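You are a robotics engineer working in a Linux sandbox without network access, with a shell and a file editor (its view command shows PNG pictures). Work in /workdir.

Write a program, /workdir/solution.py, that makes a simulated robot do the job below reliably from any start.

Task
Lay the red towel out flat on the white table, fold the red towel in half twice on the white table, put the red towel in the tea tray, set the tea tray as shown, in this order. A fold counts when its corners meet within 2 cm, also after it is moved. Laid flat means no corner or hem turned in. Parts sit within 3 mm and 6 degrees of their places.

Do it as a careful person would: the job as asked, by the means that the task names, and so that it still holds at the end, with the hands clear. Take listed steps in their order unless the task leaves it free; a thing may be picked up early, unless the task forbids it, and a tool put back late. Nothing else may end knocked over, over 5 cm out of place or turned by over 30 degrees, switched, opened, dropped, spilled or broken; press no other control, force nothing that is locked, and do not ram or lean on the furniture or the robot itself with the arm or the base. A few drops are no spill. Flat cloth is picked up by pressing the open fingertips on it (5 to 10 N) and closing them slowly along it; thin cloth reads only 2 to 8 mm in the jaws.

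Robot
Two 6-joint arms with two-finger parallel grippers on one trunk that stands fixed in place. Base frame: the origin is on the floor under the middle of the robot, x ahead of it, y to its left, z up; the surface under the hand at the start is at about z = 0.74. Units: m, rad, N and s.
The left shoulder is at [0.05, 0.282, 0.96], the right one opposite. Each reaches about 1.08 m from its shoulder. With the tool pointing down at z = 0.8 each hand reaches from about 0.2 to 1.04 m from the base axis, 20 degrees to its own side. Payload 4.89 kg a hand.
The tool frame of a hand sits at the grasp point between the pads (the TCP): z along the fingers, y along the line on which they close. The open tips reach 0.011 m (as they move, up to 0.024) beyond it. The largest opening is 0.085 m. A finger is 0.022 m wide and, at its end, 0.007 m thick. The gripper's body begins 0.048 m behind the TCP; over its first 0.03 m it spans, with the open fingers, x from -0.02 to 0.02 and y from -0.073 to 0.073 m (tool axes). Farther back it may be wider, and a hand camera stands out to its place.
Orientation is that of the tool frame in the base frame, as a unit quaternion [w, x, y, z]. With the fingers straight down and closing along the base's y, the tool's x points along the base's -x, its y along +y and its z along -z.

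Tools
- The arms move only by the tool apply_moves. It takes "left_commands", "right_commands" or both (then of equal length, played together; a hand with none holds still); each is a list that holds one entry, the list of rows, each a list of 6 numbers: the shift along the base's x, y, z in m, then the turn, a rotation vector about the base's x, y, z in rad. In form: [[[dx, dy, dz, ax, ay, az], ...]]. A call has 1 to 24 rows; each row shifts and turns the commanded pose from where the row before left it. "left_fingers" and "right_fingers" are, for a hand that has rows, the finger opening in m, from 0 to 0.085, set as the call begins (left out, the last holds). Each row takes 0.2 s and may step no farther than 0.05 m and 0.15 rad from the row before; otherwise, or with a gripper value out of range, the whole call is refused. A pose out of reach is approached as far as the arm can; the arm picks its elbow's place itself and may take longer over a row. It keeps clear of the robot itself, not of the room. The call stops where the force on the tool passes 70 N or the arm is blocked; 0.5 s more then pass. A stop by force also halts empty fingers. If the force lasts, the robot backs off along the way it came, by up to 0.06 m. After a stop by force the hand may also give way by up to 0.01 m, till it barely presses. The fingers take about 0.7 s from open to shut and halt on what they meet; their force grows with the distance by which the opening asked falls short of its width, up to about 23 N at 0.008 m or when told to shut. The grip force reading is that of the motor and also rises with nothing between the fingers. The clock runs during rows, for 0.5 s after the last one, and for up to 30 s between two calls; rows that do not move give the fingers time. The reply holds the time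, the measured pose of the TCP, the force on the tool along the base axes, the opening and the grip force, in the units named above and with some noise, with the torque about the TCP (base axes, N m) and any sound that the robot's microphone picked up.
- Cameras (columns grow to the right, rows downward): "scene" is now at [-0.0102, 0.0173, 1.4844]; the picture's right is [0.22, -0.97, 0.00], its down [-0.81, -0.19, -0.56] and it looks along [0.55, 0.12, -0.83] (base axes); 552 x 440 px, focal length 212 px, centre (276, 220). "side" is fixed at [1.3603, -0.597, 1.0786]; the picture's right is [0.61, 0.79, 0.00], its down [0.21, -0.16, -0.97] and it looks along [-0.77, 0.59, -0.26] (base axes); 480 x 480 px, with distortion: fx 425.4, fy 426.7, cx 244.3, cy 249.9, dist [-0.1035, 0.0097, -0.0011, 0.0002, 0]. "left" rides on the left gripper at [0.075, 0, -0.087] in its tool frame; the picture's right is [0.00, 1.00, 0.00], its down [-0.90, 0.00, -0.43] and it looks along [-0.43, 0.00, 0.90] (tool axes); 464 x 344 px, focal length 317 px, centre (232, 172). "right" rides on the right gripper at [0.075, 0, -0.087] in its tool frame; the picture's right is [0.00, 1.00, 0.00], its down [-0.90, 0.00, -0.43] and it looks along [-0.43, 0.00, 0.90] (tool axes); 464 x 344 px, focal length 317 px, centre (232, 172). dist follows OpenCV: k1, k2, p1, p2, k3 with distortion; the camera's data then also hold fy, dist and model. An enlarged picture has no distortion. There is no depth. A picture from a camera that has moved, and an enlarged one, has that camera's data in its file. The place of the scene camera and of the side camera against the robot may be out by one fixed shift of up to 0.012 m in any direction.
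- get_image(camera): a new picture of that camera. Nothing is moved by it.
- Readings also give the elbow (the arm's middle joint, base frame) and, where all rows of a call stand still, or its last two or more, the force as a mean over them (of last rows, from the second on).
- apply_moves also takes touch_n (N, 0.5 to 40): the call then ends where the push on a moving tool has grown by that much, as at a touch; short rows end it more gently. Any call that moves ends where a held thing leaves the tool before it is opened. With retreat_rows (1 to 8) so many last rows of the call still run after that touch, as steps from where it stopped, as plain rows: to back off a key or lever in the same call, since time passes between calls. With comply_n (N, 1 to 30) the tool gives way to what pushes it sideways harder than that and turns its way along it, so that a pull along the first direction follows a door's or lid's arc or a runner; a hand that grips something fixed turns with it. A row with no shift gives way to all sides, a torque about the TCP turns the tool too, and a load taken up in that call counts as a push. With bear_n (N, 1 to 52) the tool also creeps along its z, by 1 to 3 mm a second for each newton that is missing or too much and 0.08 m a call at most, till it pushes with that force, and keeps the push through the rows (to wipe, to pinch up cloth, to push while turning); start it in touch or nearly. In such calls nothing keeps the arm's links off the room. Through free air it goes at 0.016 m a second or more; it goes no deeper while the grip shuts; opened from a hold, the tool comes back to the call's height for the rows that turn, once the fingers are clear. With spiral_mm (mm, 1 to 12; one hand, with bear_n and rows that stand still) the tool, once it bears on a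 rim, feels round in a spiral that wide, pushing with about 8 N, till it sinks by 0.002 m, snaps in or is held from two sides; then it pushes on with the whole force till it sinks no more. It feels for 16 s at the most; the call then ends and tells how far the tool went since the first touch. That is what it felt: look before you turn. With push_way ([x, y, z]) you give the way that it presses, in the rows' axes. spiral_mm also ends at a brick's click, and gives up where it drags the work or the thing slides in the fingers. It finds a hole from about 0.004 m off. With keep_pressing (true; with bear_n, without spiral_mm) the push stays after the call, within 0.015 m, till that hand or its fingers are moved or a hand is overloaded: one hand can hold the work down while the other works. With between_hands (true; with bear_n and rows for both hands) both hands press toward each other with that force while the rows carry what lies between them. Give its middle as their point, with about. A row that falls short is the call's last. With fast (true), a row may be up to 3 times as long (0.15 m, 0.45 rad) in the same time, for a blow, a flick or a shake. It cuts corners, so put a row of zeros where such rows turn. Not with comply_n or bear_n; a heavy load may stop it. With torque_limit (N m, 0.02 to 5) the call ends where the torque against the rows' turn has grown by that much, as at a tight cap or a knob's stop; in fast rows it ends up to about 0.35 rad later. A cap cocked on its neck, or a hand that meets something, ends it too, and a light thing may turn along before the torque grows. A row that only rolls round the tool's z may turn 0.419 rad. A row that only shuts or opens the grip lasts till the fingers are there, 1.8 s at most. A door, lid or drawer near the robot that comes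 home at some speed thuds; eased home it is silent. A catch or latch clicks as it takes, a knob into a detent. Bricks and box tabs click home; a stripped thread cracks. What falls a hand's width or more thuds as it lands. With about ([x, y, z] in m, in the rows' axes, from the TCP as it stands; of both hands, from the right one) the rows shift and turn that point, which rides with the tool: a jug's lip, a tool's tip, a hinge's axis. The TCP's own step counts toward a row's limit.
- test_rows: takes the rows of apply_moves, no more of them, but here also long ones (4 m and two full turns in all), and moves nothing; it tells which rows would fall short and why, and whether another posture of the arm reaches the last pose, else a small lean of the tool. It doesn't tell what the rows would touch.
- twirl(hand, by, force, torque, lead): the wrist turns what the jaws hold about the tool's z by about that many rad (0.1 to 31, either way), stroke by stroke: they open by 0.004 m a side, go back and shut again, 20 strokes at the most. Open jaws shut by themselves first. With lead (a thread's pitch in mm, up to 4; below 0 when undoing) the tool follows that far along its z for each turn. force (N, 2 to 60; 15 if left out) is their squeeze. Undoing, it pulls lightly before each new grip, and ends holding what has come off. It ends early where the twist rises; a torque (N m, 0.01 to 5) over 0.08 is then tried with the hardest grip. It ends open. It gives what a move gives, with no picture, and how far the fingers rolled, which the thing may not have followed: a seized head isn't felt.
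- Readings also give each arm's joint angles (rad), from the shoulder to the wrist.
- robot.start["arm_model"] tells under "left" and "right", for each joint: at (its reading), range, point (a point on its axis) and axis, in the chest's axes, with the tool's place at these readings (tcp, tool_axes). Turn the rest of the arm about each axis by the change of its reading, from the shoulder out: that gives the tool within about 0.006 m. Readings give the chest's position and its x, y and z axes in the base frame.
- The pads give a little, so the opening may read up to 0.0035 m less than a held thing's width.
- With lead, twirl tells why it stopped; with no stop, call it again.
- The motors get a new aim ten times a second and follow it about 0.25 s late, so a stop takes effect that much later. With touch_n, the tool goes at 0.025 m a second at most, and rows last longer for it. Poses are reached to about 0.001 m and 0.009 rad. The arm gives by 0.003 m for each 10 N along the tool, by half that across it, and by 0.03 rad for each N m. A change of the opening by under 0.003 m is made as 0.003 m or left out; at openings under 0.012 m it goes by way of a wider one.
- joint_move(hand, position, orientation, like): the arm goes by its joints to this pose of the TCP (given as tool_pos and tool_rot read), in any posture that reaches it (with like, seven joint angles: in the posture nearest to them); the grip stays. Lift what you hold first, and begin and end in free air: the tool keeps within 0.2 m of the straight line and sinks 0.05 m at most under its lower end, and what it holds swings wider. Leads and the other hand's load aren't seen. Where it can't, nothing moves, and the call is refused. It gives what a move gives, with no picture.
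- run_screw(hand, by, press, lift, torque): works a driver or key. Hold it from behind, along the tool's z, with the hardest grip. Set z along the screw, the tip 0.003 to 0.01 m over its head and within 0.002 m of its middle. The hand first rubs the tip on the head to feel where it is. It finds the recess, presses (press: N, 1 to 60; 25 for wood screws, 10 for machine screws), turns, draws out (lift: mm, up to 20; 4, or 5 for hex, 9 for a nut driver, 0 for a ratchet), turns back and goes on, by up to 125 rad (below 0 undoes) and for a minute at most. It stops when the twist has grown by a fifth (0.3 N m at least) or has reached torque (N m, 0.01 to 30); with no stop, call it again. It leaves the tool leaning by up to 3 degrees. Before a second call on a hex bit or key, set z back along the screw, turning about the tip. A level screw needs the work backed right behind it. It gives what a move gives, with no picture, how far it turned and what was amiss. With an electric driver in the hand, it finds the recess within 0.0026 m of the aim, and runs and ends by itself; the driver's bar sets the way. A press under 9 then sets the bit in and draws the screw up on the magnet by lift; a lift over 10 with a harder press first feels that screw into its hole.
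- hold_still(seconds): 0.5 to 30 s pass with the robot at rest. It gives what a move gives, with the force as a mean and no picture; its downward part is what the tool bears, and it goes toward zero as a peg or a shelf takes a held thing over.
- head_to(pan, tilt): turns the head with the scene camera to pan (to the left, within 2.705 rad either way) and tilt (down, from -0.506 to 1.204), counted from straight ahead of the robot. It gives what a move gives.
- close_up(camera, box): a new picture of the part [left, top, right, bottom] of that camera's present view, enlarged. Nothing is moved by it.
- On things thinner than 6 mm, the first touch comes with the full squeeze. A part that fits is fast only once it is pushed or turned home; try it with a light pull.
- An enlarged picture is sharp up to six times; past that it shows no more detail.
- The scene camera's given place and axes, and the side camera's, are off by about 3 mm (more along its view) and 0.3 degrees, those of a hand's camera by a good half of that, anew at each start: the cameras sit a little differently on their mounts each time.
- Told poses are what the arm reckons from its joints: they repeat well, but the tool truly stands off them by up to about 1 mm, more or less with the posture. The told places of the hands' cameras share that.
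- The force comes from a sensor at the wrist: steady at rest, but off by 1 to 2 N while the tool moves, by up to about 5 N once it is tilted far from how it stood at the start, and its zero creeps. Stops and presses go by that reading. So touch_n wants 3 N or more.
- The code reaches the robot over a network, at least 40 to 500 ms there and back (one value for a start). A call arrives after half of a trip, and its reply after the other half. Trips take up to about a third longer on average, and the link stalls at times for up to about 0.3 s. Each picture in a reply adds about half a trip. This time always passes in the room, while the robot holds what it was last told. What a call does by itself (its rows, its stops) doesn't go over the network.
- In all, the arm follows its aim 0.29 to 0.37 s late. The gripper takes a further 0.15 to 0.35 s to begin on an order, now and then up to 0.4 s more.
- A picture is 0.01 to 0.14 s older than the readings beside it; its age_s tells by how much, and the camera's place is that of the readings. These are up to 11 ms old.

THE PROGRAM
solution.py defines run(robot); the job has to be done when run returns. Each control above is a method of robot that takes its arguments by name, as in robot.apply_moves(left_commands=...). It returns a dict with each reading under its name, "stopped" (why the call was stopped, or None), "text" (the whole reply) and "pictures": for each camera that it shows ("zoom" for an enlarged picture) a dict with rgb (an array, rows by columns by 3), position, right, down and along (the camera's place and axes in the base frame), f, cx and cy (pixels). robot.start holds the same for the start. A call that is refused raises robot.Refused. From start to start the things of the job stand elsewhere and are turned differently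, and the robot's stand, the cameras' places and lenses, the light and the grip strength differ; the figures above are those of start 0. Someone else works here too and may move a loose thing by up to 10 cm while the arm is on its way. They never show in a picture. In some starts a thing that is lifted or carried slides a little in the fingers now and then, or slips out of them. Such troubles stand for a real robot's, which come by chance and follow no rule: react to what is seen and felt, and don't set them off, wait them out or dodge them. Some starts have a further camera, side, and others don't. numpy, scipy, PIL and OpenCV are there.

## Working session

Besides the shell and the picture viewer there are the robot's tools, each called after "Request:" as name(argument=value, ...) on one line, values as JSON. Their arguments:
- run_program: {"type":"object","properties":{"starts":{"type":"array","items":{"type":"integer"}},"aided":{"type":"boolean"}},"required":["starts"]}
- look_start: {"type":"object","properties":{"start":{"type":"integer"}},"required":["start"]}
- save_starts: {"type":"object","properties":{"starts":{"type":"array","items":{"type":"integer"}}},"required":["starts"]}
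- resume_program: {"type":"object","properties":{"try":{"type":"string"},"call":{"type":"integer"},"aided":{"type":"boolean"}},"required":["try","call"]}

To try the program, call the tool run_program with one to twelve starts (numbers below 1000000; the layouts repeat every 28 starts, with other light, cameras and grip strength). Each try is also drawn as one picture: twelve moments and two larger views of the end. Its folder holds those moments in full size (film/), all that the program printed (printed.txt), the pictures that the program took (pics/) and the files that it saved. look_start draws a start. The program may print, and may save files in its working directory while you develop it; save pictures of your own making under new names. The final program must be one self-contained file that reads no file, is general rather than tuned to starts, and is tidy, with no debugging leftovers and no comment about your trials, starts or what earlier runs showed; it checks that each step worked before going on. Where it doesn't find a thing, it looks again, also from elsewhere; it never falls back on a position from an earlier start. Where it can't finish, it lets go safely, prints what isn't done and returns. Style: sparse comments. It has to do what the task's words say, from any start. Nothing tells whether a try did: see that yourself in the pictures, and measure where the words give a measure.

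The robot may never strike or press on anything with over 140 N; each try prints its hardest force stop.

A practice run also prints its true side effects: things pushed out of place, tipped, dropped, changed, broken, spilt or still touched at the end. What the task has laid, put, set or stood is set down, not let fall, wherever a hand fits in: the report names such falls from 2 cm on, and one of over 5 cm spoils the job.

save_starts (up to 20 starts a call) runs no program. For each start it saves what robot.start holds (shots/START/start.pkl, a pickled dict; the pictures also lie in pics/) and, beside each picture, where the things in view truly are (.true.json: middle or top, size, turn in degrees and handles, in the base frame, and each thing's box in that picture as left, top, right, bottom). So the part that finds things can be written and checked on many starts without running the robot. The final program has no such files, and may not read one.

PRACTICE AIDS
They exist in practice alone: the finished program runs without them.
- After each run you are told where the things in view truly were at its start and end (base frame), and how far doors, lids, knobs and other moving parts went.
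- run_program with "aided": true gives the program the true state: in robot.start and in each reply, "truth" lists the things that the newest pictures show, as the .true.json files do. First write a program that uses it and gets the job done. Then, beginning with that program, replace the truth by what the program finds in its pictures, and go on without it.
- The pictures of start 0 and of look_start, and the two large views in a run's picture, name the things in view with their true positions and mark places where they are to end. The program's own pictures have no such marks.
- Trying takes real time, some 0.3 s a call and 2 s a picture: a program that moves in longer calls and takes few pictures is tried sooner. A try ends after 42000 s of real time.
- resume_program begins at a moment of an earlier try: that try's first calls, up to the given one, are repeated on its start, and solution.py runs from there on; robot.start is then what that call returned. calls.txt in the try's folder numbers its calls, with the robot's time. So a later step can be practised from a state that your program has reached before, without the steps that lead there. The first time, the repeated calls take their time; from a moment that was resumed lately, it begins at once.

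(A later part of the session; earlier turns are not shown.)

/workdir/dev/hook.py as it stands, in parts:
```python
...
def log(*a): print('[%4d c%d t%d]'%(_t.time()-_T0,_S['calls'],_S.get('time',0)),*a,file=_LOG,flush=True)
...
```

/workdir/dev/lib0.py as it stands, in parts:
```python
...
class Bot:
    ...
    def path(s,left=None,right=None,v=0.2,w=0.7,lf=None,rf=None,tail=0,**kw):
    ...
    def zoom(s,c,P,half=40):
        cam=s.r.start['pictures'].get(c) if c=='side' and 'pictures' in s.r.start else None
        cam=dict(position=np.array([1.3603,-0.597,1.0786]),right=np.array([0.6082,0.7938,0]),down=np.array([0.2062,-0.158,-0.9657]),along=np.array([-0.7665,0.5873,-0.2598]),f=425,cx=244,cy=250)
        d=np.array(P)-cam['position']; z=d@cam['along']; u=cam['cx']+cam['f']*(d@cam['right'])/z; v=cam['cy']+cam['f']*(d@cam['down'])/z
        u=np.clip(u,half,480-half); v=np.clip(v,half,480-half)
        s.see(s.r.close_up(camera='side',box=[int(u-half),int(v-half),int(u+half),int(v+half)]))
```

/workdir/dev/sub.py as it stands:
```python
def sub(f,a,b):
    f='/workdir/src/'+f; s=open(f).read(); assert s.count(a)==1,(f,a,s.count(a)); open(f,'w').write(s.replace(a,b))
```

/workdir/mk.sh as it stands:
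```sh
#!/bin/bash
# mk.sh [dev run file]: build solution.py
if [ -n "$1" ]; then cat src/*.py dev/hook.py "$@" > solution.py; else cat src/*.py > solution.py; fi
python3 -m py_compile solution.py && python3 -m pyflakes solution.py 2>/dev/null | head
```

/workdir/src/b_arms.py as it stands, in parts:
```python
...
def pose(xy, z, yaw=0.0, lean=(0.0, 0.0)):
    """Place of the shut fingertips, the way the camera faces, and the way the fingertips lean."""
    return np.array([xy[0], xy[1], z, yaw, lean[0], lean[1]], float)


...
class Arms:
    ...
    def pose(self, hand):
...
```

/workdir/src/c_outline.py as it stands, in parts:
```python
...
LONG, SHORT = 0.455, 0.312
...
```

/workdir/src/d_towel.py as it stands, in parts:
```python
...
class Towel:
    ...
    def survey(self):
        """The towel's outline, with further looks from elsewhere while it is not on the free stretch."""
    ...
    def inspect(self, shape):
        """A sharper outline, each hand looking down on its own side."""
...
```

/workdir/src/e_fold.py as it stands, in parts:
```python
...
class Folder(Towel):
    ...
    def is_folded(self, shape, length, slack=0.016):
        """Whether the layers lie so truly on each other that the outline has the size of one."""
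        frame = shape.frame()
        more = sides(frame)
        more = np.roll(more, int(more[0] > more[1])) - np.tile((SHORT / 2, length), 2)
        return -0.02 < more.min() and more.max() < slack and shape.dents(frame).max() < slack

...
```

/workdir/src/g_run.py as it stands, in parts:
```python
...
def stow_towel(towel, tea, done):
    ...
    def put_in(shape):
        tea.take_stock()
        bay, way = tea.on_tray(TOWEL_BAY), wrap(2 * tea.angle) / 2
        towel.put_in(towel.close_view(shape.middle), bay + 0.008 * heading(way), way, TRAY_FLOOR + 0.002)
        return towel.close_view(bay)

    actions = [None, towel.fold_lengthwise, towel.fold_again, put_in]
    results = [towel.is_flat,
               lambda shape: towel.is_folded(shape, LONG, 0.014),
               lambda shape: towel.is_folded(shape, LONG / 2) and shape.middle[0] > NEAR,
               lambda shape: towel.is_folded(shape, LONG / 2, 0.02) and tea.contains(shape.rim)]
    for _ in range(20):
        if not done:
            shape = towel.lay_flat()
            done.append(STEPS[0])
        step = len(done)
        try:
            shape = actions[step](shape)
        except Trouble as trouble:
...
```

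```bash
cd /workdir && cat dev/hook.py dev/r11.py dev/p.py fd.sh; cat dev/wl.py; cat om.sh; ls runs | tail -20; df -h . | tail -1
```

```text
# ======== development hook
from scipy import optimize
import time as _t, pickle as _pk, functools as _ft, traceback as _tb
_LOG=open('log.txt','w'); _T0=_t.time(); _S={'n':0,'truth':None,'calls':0,'depth':0}
def log(*a): print('[%4d c%d t%d]'%(_t.time()-_T0,_S['calls'],_S.get('time',0)),*a,file=_LOG,flush=True)
def _f(v):
    if isinstance(v,Corner): return 'C(%.3f,%.3f in%.2f a%d s%d)'%(*v.at,bearing(v.inward),np.degrees(v.angle),v.side)
    if isinstance(v,Shape): return 'O(%.3f)'%(v.area/0.135)
    if isinstance(v,dict): return '{'+', '.join('%s:%s'%(str(k)[0],_f(x)) for k,x in v.items())+'}'
    if isinstance(v,np.ndarray): return str(np.round(v,3).tolist()) if v.size<13 else 'arr'
    if isinstance(v,(list,tuple)): return '['+', '.join(_f(x) for x in v)+']'
    if isinstance(v,float): return '%.4g'%v
    return str(v)[:60]
def _towel():
    for t in _S['truth'] or []:
        if t['name']=='red towel': return t
def _tt(t):
    c=np.array(t['own_corners']); d=np.linalg.norm(c-np.roll(c,-1,0),axis=1)
    return 'TRUE %s sides %s top %s open %s'%(t['own_corners'],(d*1000).astype(int).tolist(),t['top_z'],t['lies_open'])
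_call=Arms.call
def _c(self,tool,**a):
    r=_call(self,tool,**a); _S['calls']+=1; _S['time']=self.now['time']; _S['arms']=self
    if r.get('truth'): _S['truth']=r['truth']
    if r.get('stopped') and 'as much as was asked' not in r['stopped']: log('   stop:',r['stopped'][:110])
    return r
Arms.call=_c
def _wrap(cls,name,args=True,truth=False,width=False,side=False):
    f=getattr(cls,name)
    @_ft.wraps(f)
    def w(self,*a,**k):
        if args: log('>',name,*[_f(x) for x in a])
        try: r=f(self,*a,**k)
        except Trouble as e:
            log('!',name,e); raise
        arms=_S.get('arms')
        if side and SIDECAM and 'side' in arms.robot.start.get('pictures',{'side':1}):
            try: arms.call('get_image',camera='side')
            except Trouble: pass
        t=_towel()
        if r is not None or truth or width:
            log('<',name,_f(r) if r is not None else '', 'w %.4f %.4f'%(arms.width('left'),arms.width('right')) if width else '', _tt(t) if truth and t else '')
        return r
    setattr(cls,name,w)
SIDECAM=False
_oi=Outline.__init__
def _o(self,*a,**k):
    _oi(self,*a,**k)
    P=TOP.points(CLOTH_Z)[::2,::2]; im=np.zeros(P.shape,np.uint8)
    for v in self.views:
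        s=v.sees(P); im[s]=np.clip(v.sample(v.rgb,P)[s][:,::-1],0,255)
    im[tuple((self.cells//2).T)]=(0,255,0)
    c=lambda p:tuple(int(round(a)) for a in ((np.array(p[:2])-TOP.low)/TOP.step/2)[::-1])
    t=_towel()
    for i,m in enumerate(t['own_corners'] if t else []): cv2.circle(im,c(m),3,[(0,0,0),(255,0,0),(255,0,255),(0,200,255)][i],-1)
    x0=0.22 if self.middle[0]<0.6 else 0.6
    (a,b),(d,e)=c((x0,-0.38)),c((x0+0.5,0.28)); im=np.ascontiguousarray(im[b:e,a:d][::-1,::-1])
    cv2.putText(im,'c%d v%d %.2f/%s'%(_S['calls'],len(self.views),self.area/0.135,t and t['lies_open']),(3,14),0,0.45,(0,255,255),1)
    _S['n']+=1; cv2.imwrite('o_%03d_%s.png'%(_S['n'],len(self.views)),im)
Outline.__init__=_o
for _n in ('survey','inspect','left_view'): _wrap(Towel,_n,args=False,truth=True)
for _n in ('open_out','fetch','brush','draw_out'): _wrap(Towel,_n)
_wrap(Towel,'pinch',width=True); _wrap(Towel,'stretch',args=False,width=True)
_wrap(Towel,'best_hem',args=False); _wrap(Towel,'lay_diagonal')
_ins=Towel.inspect
def _ins2(self,shape):
    shape=_ins(self,shape); fr=shape.frame(); t=_towel()
    if shape.area>0.6*LONG*SHORT: log('ST',(sides(fr)*1000).round().astype(int).tolist(),(shape.dents(fr)*1000).astype(int).tolist(),_depths(shape),'FLAT' if self.is_flat(shape,STRAIGHT) else 'G' if self.near_hem_is_straight(shape,STRAIGHT) else 'b')
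    return shape
Towel.inspect=_ins2
_la=Towel.lay_away; _lt=Towel.lay_toward
def _la2(self,c,s): log('LAY','far' if c['left'].side<0 else 'over'); return _la(self,c,s)
def _lt2(self,c,s): log('LAY near'); return _lt(self,c,s)
Towel.lay_away=_la2; Towel.lay_toward=_lt2
def _depths(shape):
    w=_towel()
    if not w: return ''
    c=np.array(w['own_corners']); fr=shape.frame()
    ins=cv2.distanceTransform(shape.mask.astype(np.uint8),cv2.DIST_L2,5)
    _,idx=optimize.linear_sum_assignment(np.linalg.norm(fr[:,None]-c[None,:,:2],axis=2))
    c=c[idx]
    return 'in %s z %s d %s'%(TOP.at(ins,c[:,:2]).round().astype(int).tolist(),((c[:,2]-0.74)*1000).round().astype(int).tolist(),(sides(c)*1000).astype(int).tolist())
def _corn():
    w=_towel()
    if not w: return ''
    c=np.array(w['own_corners']); D=np.linalg.norm(c[:,None]-c[None],axis=2)
    return 'top %s '%w['top_z']+'D '+' '.join('%d'%(1000*D[i,j]) for i,j in((0,3),(1,2),(0,1),(2,3),(0,2),(1,3)))
def said(label,shape):
    fr=shape.frame(); log(label,'at',_f(fr[0]),'sides',_f((sides(fr)*1000).round()),'dents',_f(shape.dents(fr)*1000//1),_corn(),_cs())
def peek(t,label='',side=True):
    a=t.arms
    if side and 'side' in SIDES: a.call('get_image',camera='side')
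    else: a.call('get_image',camera='right')
    w=_towel()
    if w:
        c=np.array(w['own_corners']); D=np.linalg.norm(c[:,None]-c[None],axis=2)
        log('PEEK',label,'w %.4f %.4f'%(a.width('left'),a.width('right')),w['own_corners'],'top',w['top_z'],'d03 %d d12 %d d01 %d d23 %d d02 %d d13 %d'%tuple(1000*D[i,j] for i,j in((0,3),(1,2),(0,1),(2,3),(0,2),(1,3))))
SIDES=['side']
def C(t,label,cam='right'):
    t.arms.call('get_image',camera=cam); c=np.array(_towel()['own_corners'])
    log('%-10s'%label,'w %.4f %.4f'%(t.arms.width('left'),t.arms.width('right')),' '.join('(%d,%d,%d)'%tuple(np.round((p-[0,0,0.74])*1000)) for p in c),'top',_towel()['top_z'])
    return c
def _cs():
    w=_towel()
    return ' '.join('(%d,%d,%d)'%tuple(np.round((np.array(p)-[0,0,0.74])*1000)) for p in w['own_corners']) if w else ''
def zoom(t,p,half,name):
    a=t.arms; v=View(a.call('get_image',camera='side')['pictures']['side']); u=v.project(np.array([p]))[0]
    r=a.call('close_up',camera='side',box=[int(u[0]-half),int(u[1]-half),int(u[0]+half),int(u[1]+half)])
    _S['n']+=1; cv2.imwrite('z_%03d_%s.png'%(_S['n'],name),cv2.resize(np.asarray(r['pictures']['zoom']['rgb'])[...,::-1],(250,250),interpolation=cv2.INTER_AREA))
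def _near(kind,at):
    c=[t for t in _S['truth'] or [] if kind.name in t['name']]
    if not c: return ''
    t=min(c,key=lambda t:dist(t['centre'][:2],at)); return 'err(%.1f,%.1f) z%.3f t%s'%(*(1000*(at-t['centre'][:2])),t['foot_top_z'][0],t['tilt'])
if 'TeaSet' in globals():
    _pk0=peak
    def peak(s,g):
        r=_pk0(s,g); _S['sc']=_S.get('sc',[])+[round(float(r[1]),2)]; return r
    _pp=TeaSet.pinpoint
    def _pp2(self,kind,at,base,yaw):
        try: r=_pp(self,kind,at,base,yaw)
        except Trouble as e: log('! pin',e,_S['sc'][-1],_near(kind,at)); raise
        log('pin',kind.name,'(%.4f,%.4f) moved %.1f yaw %.1f sc'%(*r,1000*dist(r,at),yaw),_S['sc'][-1],_near(kind,r)); return r
    TeaSet.pinpoint=_pp2
    _sv=TeaSet.survey
    def _sv2(self,*a):
        _S['sc']=[]
        try: _sv(self,*a)
        except Trouble as e: log('! TEA survey',e); raise
        log('TEA tray',_f(self.middle),'%.3f'%self.angle,''.join(t.kind.name.split()[1][0] for t in self.things),_S['sc'][-len(self.things):],'tray %.2f'%max(_S['sc'][:42]),_f(self.fallen))
        log('   ',[_near(t.kind,t.at) for t in self.things])
    TeaSet.survey=_sv2
    _sd=TeaSet.set_down
    def _sd2(self,kind,at,base,rim,yaw):
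        r=_sd(self,kind,at,base,rim,yaw); a=self.arms; p=a.pose('right')
        log('down',r,'lack %.1f off %s'%(1000*(p[2]-kind.hold-base),_f((1000*(p[:2]-at)).round(1))),'F',_f(a.force('right')),'w',a.width('right'),'g',a.now['right_grasp_force']); return r
    TeaSet.set_down=_sd2
    _si=TeaSet.sight
    def _si2(self,kind,at,base,yaw):
        low=self.arms.pose('right')[2]<0.845
        try: r=_si(self,kind,at,base,yaw)
        except Trouble as e: log('! sight',e,_S['sc'][-1]); raise
        if low: log('   low look',_S['sc'][-1],'off %.1f'%(1000*dist(r,at)))
        return r
    TeaSet.sight=_si2
    _wrap(TeaSet,'take_fallen',width=True); _wrap(TeaSet,'stand_up')
    _wrap(TeaSet,'bring',args=False); _wrap(TeaSet,'pick',args=False,width=True)
    _call1=Arms.call
    def _c1(self,tool,**a):
        r=_call1(self,tool,**a)
        if 'spiral_mm' in a: log('SPIRAL',r['stopped'],r['text'][:200].replace('\n',' '))
        return r
    Arms.call=_c1
_lg=Towel.let_go
def _lg2(self):
    if any(HELD<self.arms.width(h)<0.016 for h in HANDS): log('> let_go')
    return _lg(self)
Towel.let_go=_lg2
def _stage(name,label):
    f=getattr(Folder,name)
    def w(self,*a,**k):
        try: r=f(self,*a,**k)
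        except Trouble as e: log('!',label,e); raise
        if r is not None: said(label,r)
        return r
    setattr(Folder,name,w)
_stage('fold_lengthwise','FOLD1'); _stage('fold_crosswise','FOLD2'); _stage('put_in','PUT'); _stage('settle','SETTLED')
_cv=Folder.close_view
def _cv2(self,at,*a):
    r=_cv(self,at,*a)
    if at[0]<0.6: said('IN',r)
    return r
Folder.close_view=_cv2
_wrap(Folder,'back_off',args=False)
_c0=Arms.call
CAP=10000
def _cap(self,tool,**a):
    if _S['calls']>=CAP: log('CAP'); raise SystemExit
    return _c0(self,tool,**a)
Arms.call=_cap
_run0=run
def run(robot):
    try: _run0(robot)
    except SystemExit: pass
    log('END')
CAP=650
#!/bin/bash
# fd.sh NNN: fold distances per run
for d in runs/$1_start*; do echo "== ${d##*start}"; grep -hE "FOLD|SETT|IN " $d/log.txt | sed -E 's/^\[ *[0-9]+ //; s/at \[[^]]*\] //; s/\.0//g' | cut -c1-${2:-190}; done
import sys,re,glob
for d in sorted(glob.glob('runs/'+sys.argv[1])):
    out=[]
    for l in open(d+'/log.txt'):
        m=re.search(r'< pinch \[(.*)\] w ([\d.]+) ([\d.]+)',l)
        if m: out.append('/'.join('%d'%round(float(x)*1e4) if float(x)<0.02 else '-' for x in m.groups()[1:]))
        m=re.search(r'< stretch ([\d.]+)',l)
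        if m: out.append('s%d'%(float(m[1])*1000))
        m=re.search(r'< survey O\(([\d.]+)\)',l)
        if m: out.append('=%d|'%(float(m[1])*100))
        m=re.search(r'LAY (\w)|> (o)pen_out|> lay_(d)iag|> (b)rush|(FOLD)|> (l)et_go',l)
        if m: out.append({'o':'OPEN'}.get(m[2]) or next(g for g in m.groups() if g).upper())
    print(d[-3:],' '.join(out).replace('| ','|'))
#!/bin/bash
# om.sh cols files... : montage of small outline drawings
python3 - "$@" <<'PY'
import sys,cv2,numpy as np,re
cols=int(sys.argv[1]); ims=[]
for f in sys.argv[2:]:
    im=cv2.imread(f)
    if im.shape[0]>260: s=250/im.shape[0]; im=cv2.resize(im,None,fx=s,fy=s,interpolation=cv2.INTER_AREA)
    b=np.zeros((250,336,3),np.uint8); im=im[:250,:336]; b[:im.shape[0],:im.shape[1]]=im
    cv2.putText(b,re.sub(r'runs/|pics/|start|\.png','',f),(3,244),0,0.45,(0,255,255),1); ims.append(b)
while len(ims)%cols: ims.append(np.zeros_like(ims[0]))
cv2.imwrite('v/m1.png',np.vstack([np.hstack(ims[i:i+cols]) for i in range(0,len(ims),cols)]))
PY
088_start197
089_start197
090_start197
091_start197
092_start197
093_start197
095_start197
095_start37
096_start198
096_start199
096_start200
096_start201
096_start202
096_start203
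096_start204
096_start206
096_start207
096_start208
096_start209
096_start210
/dev/vda        252G  2.7G   79G   4% /
```

```bash
cd /workdir && python3 - <<'E'
import sys; sys.path.insert(0,'dev')
from sub import sub
sub('g_run.py',"towel.is_folded(shape, LONG, 0.014)","towel.is_folded(shape, LONG, 0.011)")
sub('g_run.py',"towel.is_folded(shape, LONG / 2, 0.02) and","towel.is_folded(shape, LONG / 2) and")
E
python3 dev/wl.py '096*'; ./fd.sh 096 170; cat runs/096_start203/log.txt | head -40 | cut -c1-260
```

```text
198 =19|=19|OPEN -/26 26/26 D s451 F 26/26 s413 =99|N 29/29 s423 =105|19/29 FOLD FOLD
199 =19|=19|OPEN -/24 36/24 D s383 F 24/24 s408 =99|O 15/28 28/28 s397 =86|N 28/28 s415 =101|24/28 FOLD =48|OPEN -/28 20/28 D s405 F 24/28 s425 =48|O 32/32 s399 =60|O 24/24 s395 =84|N 28/24 s413 =106|B =103|O 24/24 s414 =90|B =90|O 24/28 s402 =85|N 24/28 s411 =106|B =104|15/28 24/28 FOLD =55|OPEN -/24 41/24 D s361 F 15/24 28/24 s407 =94|B =94|N 28/24 s412 =101|B =95|O 24/24 s414 =91|N 24/24 s411 =106|20/28 FOLD FOLD
200 =19|=19|OPEN -/25 29/25 D s392 L =27|OPEN -/40 =18|OPEN -/25 29/22 D s451 F 22/22 s407 =92|N 25/25 s408 =100|O 25/29 s422 =84|N 22/25 s411 =102|22/25 FOLD FOLD
201 =19|=19|OPEN -/22 15/22 19/22 D s400 19/22 D s450 19/22 D s451 O 22/22 s399 =75|O 22/30 s416 =91|N 22/22 s415 =100|19/30 FOLD FOLD
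202 =19|=19|OPEN -/23 20/23 D s452 F 23/23 s415 =93|N 27/27 s422 =106|20/23 FOLD FOLD
203 =19|=19|OPEN -/27 27/27 D s400 F 24/27 s405 =95|O 20/24 s368 =92|N 27/27 s412 =101|24/27 FOLD FOLD
204 =19|=20|OPEN -/24 33/24 D s370 F 64/29 s339 =89|O 35/24 s393 =92|N 24/33 s413 =102|B =102|24/29 FOLD FOLD
206 =20|=20|OPEN -/27 27/27 D s408 O 24/27 s425 =63|O 0/24 33/24 s344 =72|O 39/24 s351 =81|B =81|O 21/27 s403 =91|B =91|O 21/33 s396 =88|N 21/24 s410 =105|21/24 FOLD FOLD
207 =20|=20|OPEN -/25 40/25 D s356 F 28/25 s406 =103|N 25/25 s410 =108|19/28 FOLD FOLD
208 =20|=20|OPEN -/30 30/30 D s430 F 30/30 s412 =99|N 30/22 s422 =107|22/22 FOLD FOLD
209 =19|=19|OPEN -/23 36/23 D s451 F 26/23 s415 =96|N 23/26 s415 =105|23/23 FOLD FOLD
210 =20|=20|OPEN -/23 23/23 D s454 F 29/23 s415 =103|N 23/29 s416 =107|23/23 FOLD FOLD
== 198
c81 t188] FOLD1 sides [154, 456, 158, 454] dents [1, 1, 6, 1] top 0.751 D 450 458 4 8 455 454 (888,142,2) (886,146,1) (886,-313,1) (886,-308,8)
c101 t235] FOLD2 sides [151, 224, 164, 229] dents [2, 1, 2, 3] top 0.754 D 6 9 3 5 6 9 (893,-77,2) (892,-74,1) (897,-79,7) (897,-82,2)
c134 t306] IN sides [228, 150, 228, 157] dents [2, 1, 1, 3] top 0.759 D 6 6 1 3 6 5 (294,-102,6) (295,-101,5) (291,-97,9) (293,-96,7)
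== 199
c105 t245] FOLD1 sides [152, 460, 159, 451] dents [7, 6, 20, 3] top 0.762 D 458 443 30 5 463 438 (869,204,1) (882,184,20) (888,-259,2) (886,-254,1)
c305 t717] FOLD1 sides [151, 460, 176, 455] dents [7, 11, 11, 5] top 0.762 D 446 456 45 22 443 459 (886,195,1) (842,207,4) (884,-248,1) (878,-251,22)
c455 t1062] FOLD1 sides [157, 459, 149, 448] dents [3, 5, 6, 4] top 0.77 D 453 459 22 12 453 459 (881,197,1) (859,203,1) (886,-256,1) (885,-256,13)
c482 t1122] FOLD2 sides [147, 226, 162, 226] dents [7, 2, 4, 7] top 0.774 D 10 23 24 5 12 18 (896,-28,1) (873,-20,1) (890,-32,11) (888,-28,8)
c500 t1166] SETTLED sides [153, 228, 146, 228] dents [0, 4, 2, 3] top 0.769 D 10 13 16 11 14 8 (904,-78,1) (889,-85,1) (899,-88,10) (894,-79,5)
c526 t1222] IN sides [228, 155, 231, 152] dents [0, 1, 6, 2] top 0.766 D 10 14 16 7 8 10 (294,-53,5) (298,-69,5) (295,-57,12) (291,-62,9)
== 200
c162 t419] FOLD1 sides [157, 462, 156, 456] dents [0, 4, 4, 2] top 0.751 D 452 452 9 12 461 443 (889,195,4) (887,186,1) (884,-266,1) (888,-257,8)
c182 t469] FOLD2 sides [162, 226, 162, 229] dents [7, 2, 1, 2] top 0.761 D 9 12 9 10 7 6 (892,-28,3) (891,-37,1) (895,-29,10) (897,-36,3)
c215 t545] IN sides [228, 158, 229, 139] dents [2, 1, 6, 3] top 0.761 D 5 15 10 6 10 10 (288,-60,5) (298,-56,5) (284,-54,12) (288,-55,7)
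== 201
c126 t306] FOLD1 sides [150, 465, 160, 453] dents [1, 2, 13, 2] top 0.755 D 453 455 28 11 442 466 (898,194,1) (873,207,3) (887,-248,3) (884,-259,1)
c146 t355] FOLD2 sides [151, 230, 161, 222] dents [1, 0, 8, 2] top 0.772 D 6 27 29 5 2 24 (900,-20,1) (875,-5,2) (898,-20,3) (897,-15,3)
c179 t428] IN sides [227, 152, 228, 171] dents [6, 3, 1, 17] top 0.774 D 19 14 39 6 26 20 (305,-42,5) (285,-76,5) (288,-62,5) (291,-56,6)
== 202
c81 t210] FOLD1 sides [154, 454, 157, 452] dents [3, 3, 6, 3] top 0.751 D 454 457 1 4 457 455 (887,145,2) (886,146,1) (886,-312,1) (887,-309,4)
c101 t262] FOLD2 sides [149, 227, 157, 230] dents [3, 0, 1, 5] top 0.755 D 3 5 3 2 5 3 (896,-77,2) (894,-75,1) (893,-75,6) (893,-77,4)
c134 t341] IN sides [228, 154, 228, 151] dents [1, 1, 3, 9] top 0.76 D 3 8 3 2 6 5 (301,-105,6) (304,-104,5) (298,-100,9) (299,-102,7)
== 203
c98 t245] FOLD1 sides [151, 452, 152, 453] dents [3, 3, 3, 3] top 0.757 D 456 452 15 2 454 454 (886,195,2) (886,193,17) (888,-259,1) (886,-261,1)
c118 t297] FOLD2 sides [157, 224, 148, 225] dents [1, 2, 2, 2] top 0.768 D 13 5 10 2 10 6 (892,-22,1) (893,-22,11) (890,-26,11) (888,-26,13)
c151 t374] IN sides [224, 150, 227, 165] dents [0, 1, 4, 8] top 0.76 D 18 4 13 2 17 6 (297,-51,5) (289,-59,13) (289,-63,14) (288,-65,14)
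== 204
c108 t260] FOLD1 sides [153, 457, 153, 454] dents [2, 3, 5, 2] top 0.763 D 459 435 28 5 456 438 (889,194,4) (888,173,23) (888,-262,2) (884,-265,1)
c128 t309] FOLD2 sides [157, 221, 147, 225] dents [0, 1, 1, 1] top 0.767 D 24 16 30 4 23 19 (894,-17,2) (883,-41,18) (891,-27,23) (888,-24,25)
c146 t354] SETTLED sides [149, 233, 165, 224] dents [1, 1, 5, 3] top 0.753 D 15 8 10 5 15 9 (902,-77,3) (897,-69,7) (889,-68,5) (888,-73,7)
c179 t429] IN sides [224, 152, 230, 160] dents [1, 0, 2, 6] top 0.76 D 18 9 7 4 15 12 (298,-51,8) (292,-55,11) (288,-63,9) (289,-67,11)
== 206
c173 t421] FOLD1 sides [156, 452, 157, 452] dents [1, 2, 5, 0] top 0.751 D 449 454 6 15 460 443 (886,199,3) (887,193,1) (886,-261,1) (881,-250,11)
c200 t486] FOLD2 sides [157, 228, 167, 228] dents [5, 1, 1, 3] top 0.757 D 8 13 6 11 13 3 (890,-25,2) (891,-31,1) (895,-29,14) (890,-33,4)
c218 t532] SETTLED sides [155, 226, 168, 231] dents [5, 3, 3, 6] top 0.756 D 9 11 10 8 13 5 (890,-73,1) (892,-83,1) (899,-80,9) (896,-80,1)
c244 t591] IN sides [228, 151, 229, 163] dents [9, 3, 3, 6] top 0.76 D 6 13 9 9 11 6 (291,-59,6) (300,-58,5) (292,-51,14) (295,-54,5)
== 207
c80 t187] FOLD1 sides [158, 452, 152, 454] dents [1, 3, 3, 2] top 0.757 D 451 456 17 5 452 455 (886,195,3) (869,199,3) (884,-257,1) (887,-256,6)
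c107 t247] FOLD2 sides [164, 225, 159, 230] dents [6, 1, 4, 1] top 0.759 D 4 17 13 4 6 17 (894,-34,2) (881,-30,1) (896,-38,6) (897,-37,2)
c140 t317] IN sides [232, 155, 234, 167] dents [4, 3, 7, 2] top 0.759 D 5 12 6 4 8 10 (291,-58,6) (296,-62,5) (293,-52,11) (290,-54,9)
== 208
c81 t189] FOLD1 sides [155, 455, 157, 455] dents [2, 3, 4, 2] top 0.75 D 452 460 3 6 457 455 (888,144,3) (888,147,1) (887,-313,1) (888,-308,5)
c101 t235] FOLD2 sides [151, 225, 154, 227] dents [2, 0, 1, 3] top 0.756 D 6 9 3 5 6 9 (893,-69,3) (893,-66,1) (888,-71,7) (890,-75,4)
c134 t305] IN sides [226, 155, 229, 150] dents [1, 1, 6, 4] top 0.758 D 2 5 3 3 5 4 (296,-108,6) (299,-106,5) (297,-105,10) (296,-107,8)
== 209
c80 t198] FOLD1 sides [154, 456, 157, 453] dents [2, 3, 5, 1] top 0.752 D 450 457 4 6 453 454 (886,194,2) (885,198,1) (887,-259,1) (887,-256,7)
c100 t247] FOLD2 sides [158, 226, 161, 224] dents [5, 1, 4, 2] top 0.756 D 5 9 4 2 5 9 (893,-25,2) (891,-21,1) (894,-29,6) (893,-30,4)
c133 t321] IN sides [223, 154, 228, 152] dents [1, 1, 5, 4] top 0.758 D 1 7 5 4 5 7 (291,-59,6) (294,-54,5) (291,-58,11) (290,-60,7)
== 210
c80 t209] FOLD1 sides [156, 455, 157, 452] dents [0, 3, 5, 0] top 0.75 D 452 458 2 7 456 454 (886,195,2) (885,197,1) (885,-261,1) (887,-257,7)
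c107 t276] FOLD2 sides [156, 225, 165, 231] dents [4, 1, 1, 5] top 0.754 D 4 6 2 2 4 7 (891,-32,2) (889,-31,1) (892,-34,6) (893,-36,4)
c140 t353] IN sides [229, 154, 230, 154] dents [1, 1, 1, 4] top 0.759 D 2 7 3 2 4 5 (297,-53,6) (300,-54,5) (295,-53,10) (296,-52,8)
[   2 c2 t2] < survey O(0.197)  TRUE [[0.955, -0.044, 0.741], [1.036, -0.049, 0.741], [0.87, -0.022, 0.755], [0.772, -0.105, 0.743]] sides [81, 168, 128, 192] top 0.814 open 0.17
[   5 c4 t5] < survey O(0.198)  TRUE [[0.955, -0.044, 0.741], [1.036, -0.049, 0.741], [0.87, -0.022, 0.755], [0.772, -0.105, 0.743]] sides [81, 168, 128, 192] top 0.814 open 0.17
[   5 c4 t5] > open_out O(0.198)
[   8 c6 t8] > pinch {r:[0.797, -0.075, 0.742, -0.097, -0.0, 0.0]} 0.042 8
[  52 c10 t21] < pinch [right] w 0.0853 0.0027 
[  52 c10 t21] > draw_out 0.0146
[ 100 c14 t33] < left_view O(0.324)  TRUE [[0.801, -0.056, 0.752], [0.849, -0.018, 0.744], [0.678, -0.289, 0.755], [0.721, -0.299, 0.989]] sides [61, 320, 238, 348] top 1.014 open 0.23
[ 100 c14 t33] < draw_out O(0.324)  
[ 113 c16 t37] > pinch {l:[0.866, -0.079, 0.742, -1.292, 0.055, -0.192]} 0.048 8
[ 164 c20 t50] < pinch [left] w 0.0027 0.0027 
[ 164 c20 t50] > lay_diagonal -1 -0.7854
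[ 206 c22 t58] < stretch 0.4009 w 0.0027 0.0027 
[ 245 c24 t66] < lay_diagonal [[0.73, 0.153], False]  
[ 258 c26 t69] < left_view O(0.729)  TRUE [[1.017, 0.061, 0.741], [0.752, 0.141, 0.741], [0.818, -0.08, 0.741], [0.733, -0.281, 0.743]] sides [276, 230, 218, 444] top 0.775 open 0.7
[ 258 c26 t69] < best_hem {l:C(1.013,0.062 in-2.94 a93 s-1), r:C(0.731,-0.278 in1.57 a0 s1)}  
[ 258 c26 t69] LAY far
[ 275 c28 t74] > pinch {l:[0.978, 0.063, 0.742, -2.983, 0.346, 0.055]} 0.042 8
[ 307 c32 t83] < pinch [left] w 0.0024 0.0027 
[ 337 c34 t90] < stretch 0.4053 w 0.0024 0.0027 
[ 388 c40 t105] < survey O(0.950)  TRUE [[1.021, 0.208, 0.755], [0.777, 0.149, 0.744], [0.739, -0.251, 0.744], [1.042, -0.228, 0.746]] sides [251, 401, 303, 436] top 0.764 open 0.91
[ 393 c43 t110] < inspect O(0.946)  TRUE [[1.021, 0.208, 0.755], [0.777, 0.149, 0.744], [0.739, -0.251, 0.744], [1.042, -0.228, 0.746]] sides [251, 401, 303, 436] top 0.764 open 0.91
[ 393 c43 t110] ST [306, 420, 290, 442] [6, 7, 3, 39] in [0, 1, 0, 28] z [4, 6, 15, 4] d [303, 436, 251, 401] b
[ 393 c43 t110] < best_hem {l:C(0.737,0.157 in-0.62 a134 s1), r:C(0.739,-0.249 in0.89 a93 s-1)}  
[ 393 c43 t110] LAY over
[ 399 c46 t114] > pinch {l:[0.772, 0.143, 0.742, -1.398, -0.026, 0.148], r:[0.768, -0.227, 0.742, 1.678, 0.0, -0.0]} 0.042 8
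[ 427 c50 t125] < pinch [left, right] w 0.0020 0.0024 
[ 454 c52 t131] < stretch 0.3686 w 0.0020 0.0024 
[ 504 c58 t147] < survey O(0.922)  TRUE [[0.731, 0.217, 0.743], [0.978, 0.224, 0.742], [0.973, -0.222, 0.743], [0.747, -0.231, 0.741]] sides [247, 446, 226, 448] top 0.756 open 0.87
[ 508 c61 t152] < inspect O(0.909)  TRUE [[0.731, 0.217, 0.743], [0.978, 0.224, 0.742], [0.973, -0.222, 0.743], [0.747, -0.231, 0.741]] sides [247, 446, 226, 448] top 0.756 open 0.87
[ 508 c61 t152] ST [265, 442, 284, 452] [5, 2, 8, 2] in [0, 5, 1, 1] z [1, 3, 2, 3] d [226, 446, 247, 448] G
[ 508 c61 t152] < best_hem {l:C(0.731,0.217 in-0.75 a82 s1), r:C(0.748,-0.230 in0.72 a100 s-1)}  
[ 508 c61 t152] LAY near
[ 514 c64 t156] > pinch {l:[0.763, 0.198, 0.742, -1.547, -0.008, 0.35], r:[0.781, -0.212, 0.742, 1.502, -0.0, -0.0]} 0.042 8
[ 557 c68 t170] < pinch [left, right] w 0.0027 0.0027 
[ 582 c70 t176] < stretch 0.4123 w 0.0027 0.0027 
[ 661 c80 t199] < survey O(1.016)  TRUE [[0.683, 0.192, 0.747], [0.994, 0.194, 0.747], [0.997, -0.26, 0.741], [0.682, -0.263, 0.741]] sides [311, 454, 315, 455] top 0.747 open 1.0
[ 666 c83 t204] < inspect O(1.053)  TRUE [[0.683, 0.192, 0.747], [0.994, 0.194, 0.747], [0.997, -0.26, 0.741], [0.682, -0.263, 0.741]] sides [311, 454, 315, 455] top 0.747 open 1.0
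[ 666 c83 t204] ST [312, 450, 314, 454] [1, 1, 2, 2] in [0, 0, 0, 1] z [1, 1, 7, 7] d [315, 454, 311, 455] FLAT
[ 672 c85 t213] > pinch {l:[0.839, 0.169, 0.742, 1.576, 0.0, 0.35], r:[0.841, -0.239, 0.742, -1.566, 0.0, 0.0]} 0.042 8
[ 708 c89 t224] < pinch [left, right] w 0.0024 0.0027 
```

```bash
cd /workdir && ls runs/096_start203/ | head -30; ls runs/096_start203/pics | head -20
```

```text
calls.txt
film
film.png
log.txt
o_001_1.png
o_002_1.png
o_003_2.png
o_004_1.png
o_005_2.png
o_006_1.png
o_007_2.png
o_008_1.png
o_009_3.png
o_010_4.png
o_011_4.png
o_012_1.png
o_013_3.png
o_014_4.png
o_015_4.png
o_016_1.png
o_017_3.png
o_018_1.png
o_019_3.png
o_020_1.png
o_021_1.png
o_022_1.png
o_023_1.png
o_024_1.png
o_025_1.png
pics
000_left.json
000_left.png
000_right.json
000_right.png
000_scene.json
000_scene.png
000_side.json
000_side.png
002_right.json
002_right.png
005_right.json
005_right.png
007_right.json
007_right.png
019_left.json
019_left.png
021_left.json
021_left.png
037_left.json
037_left.png
```

View /workdir/v/m1.png

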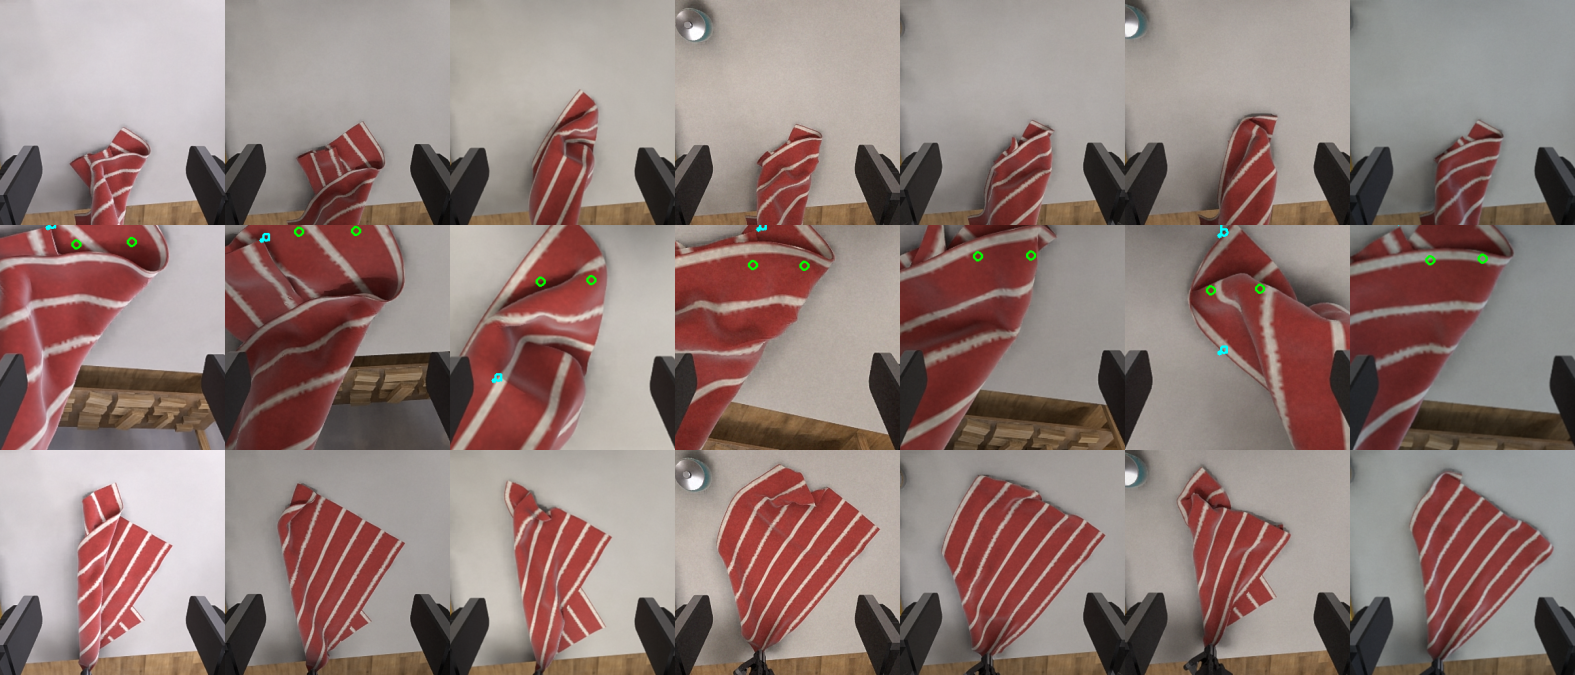

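```bash
cd /workdir && cp -r src dev/src_096 && cat > dev/x.py <<'E'
import os
log('CWD',os.getcwd())
VAR=[2.7,-2.7,1.5,-1.5]
_do=Towel.draw_out
def _do2(self,yaw):
    if 'v' not in _S:
        _S['v']=VAR[int(abs(self.arms.robot.start['left_tool_pos'][0])*1e4+abs(self.arms.robot.start['right_tool_pos'][1])*1e4+self.arms.robot.start['pictures']['scene']['rgb'].sum())%len(VAR)]
        log('VAR',_S['v'])
    return _do(self,yaw+_S['v'])
Towel.draw_out=_do2
_ho=Towel.hang_out
def _ho2(self,*a):
    r=_ho(self,*a)
    if 'side' in self.arms.robot.start['pictures']:
        p=self.arms.pose('right')
        try: zoom(self,[p[0],p[1],p[2]-0.3],170,'hang')
        except Trouble as e: log(e)
    return r
Towel.hang_out=_ho2
_la9=Towel.lay_away
def _la8(self,c,s):
    _la9(self,c,s); sh=self.survey(); self.inspect(sh); raise SystemExit
Towel.lay_away=_la8
CAP=70
E
./mk.sh dev/r11.py dev/x.py
```

```text
(no output)
```

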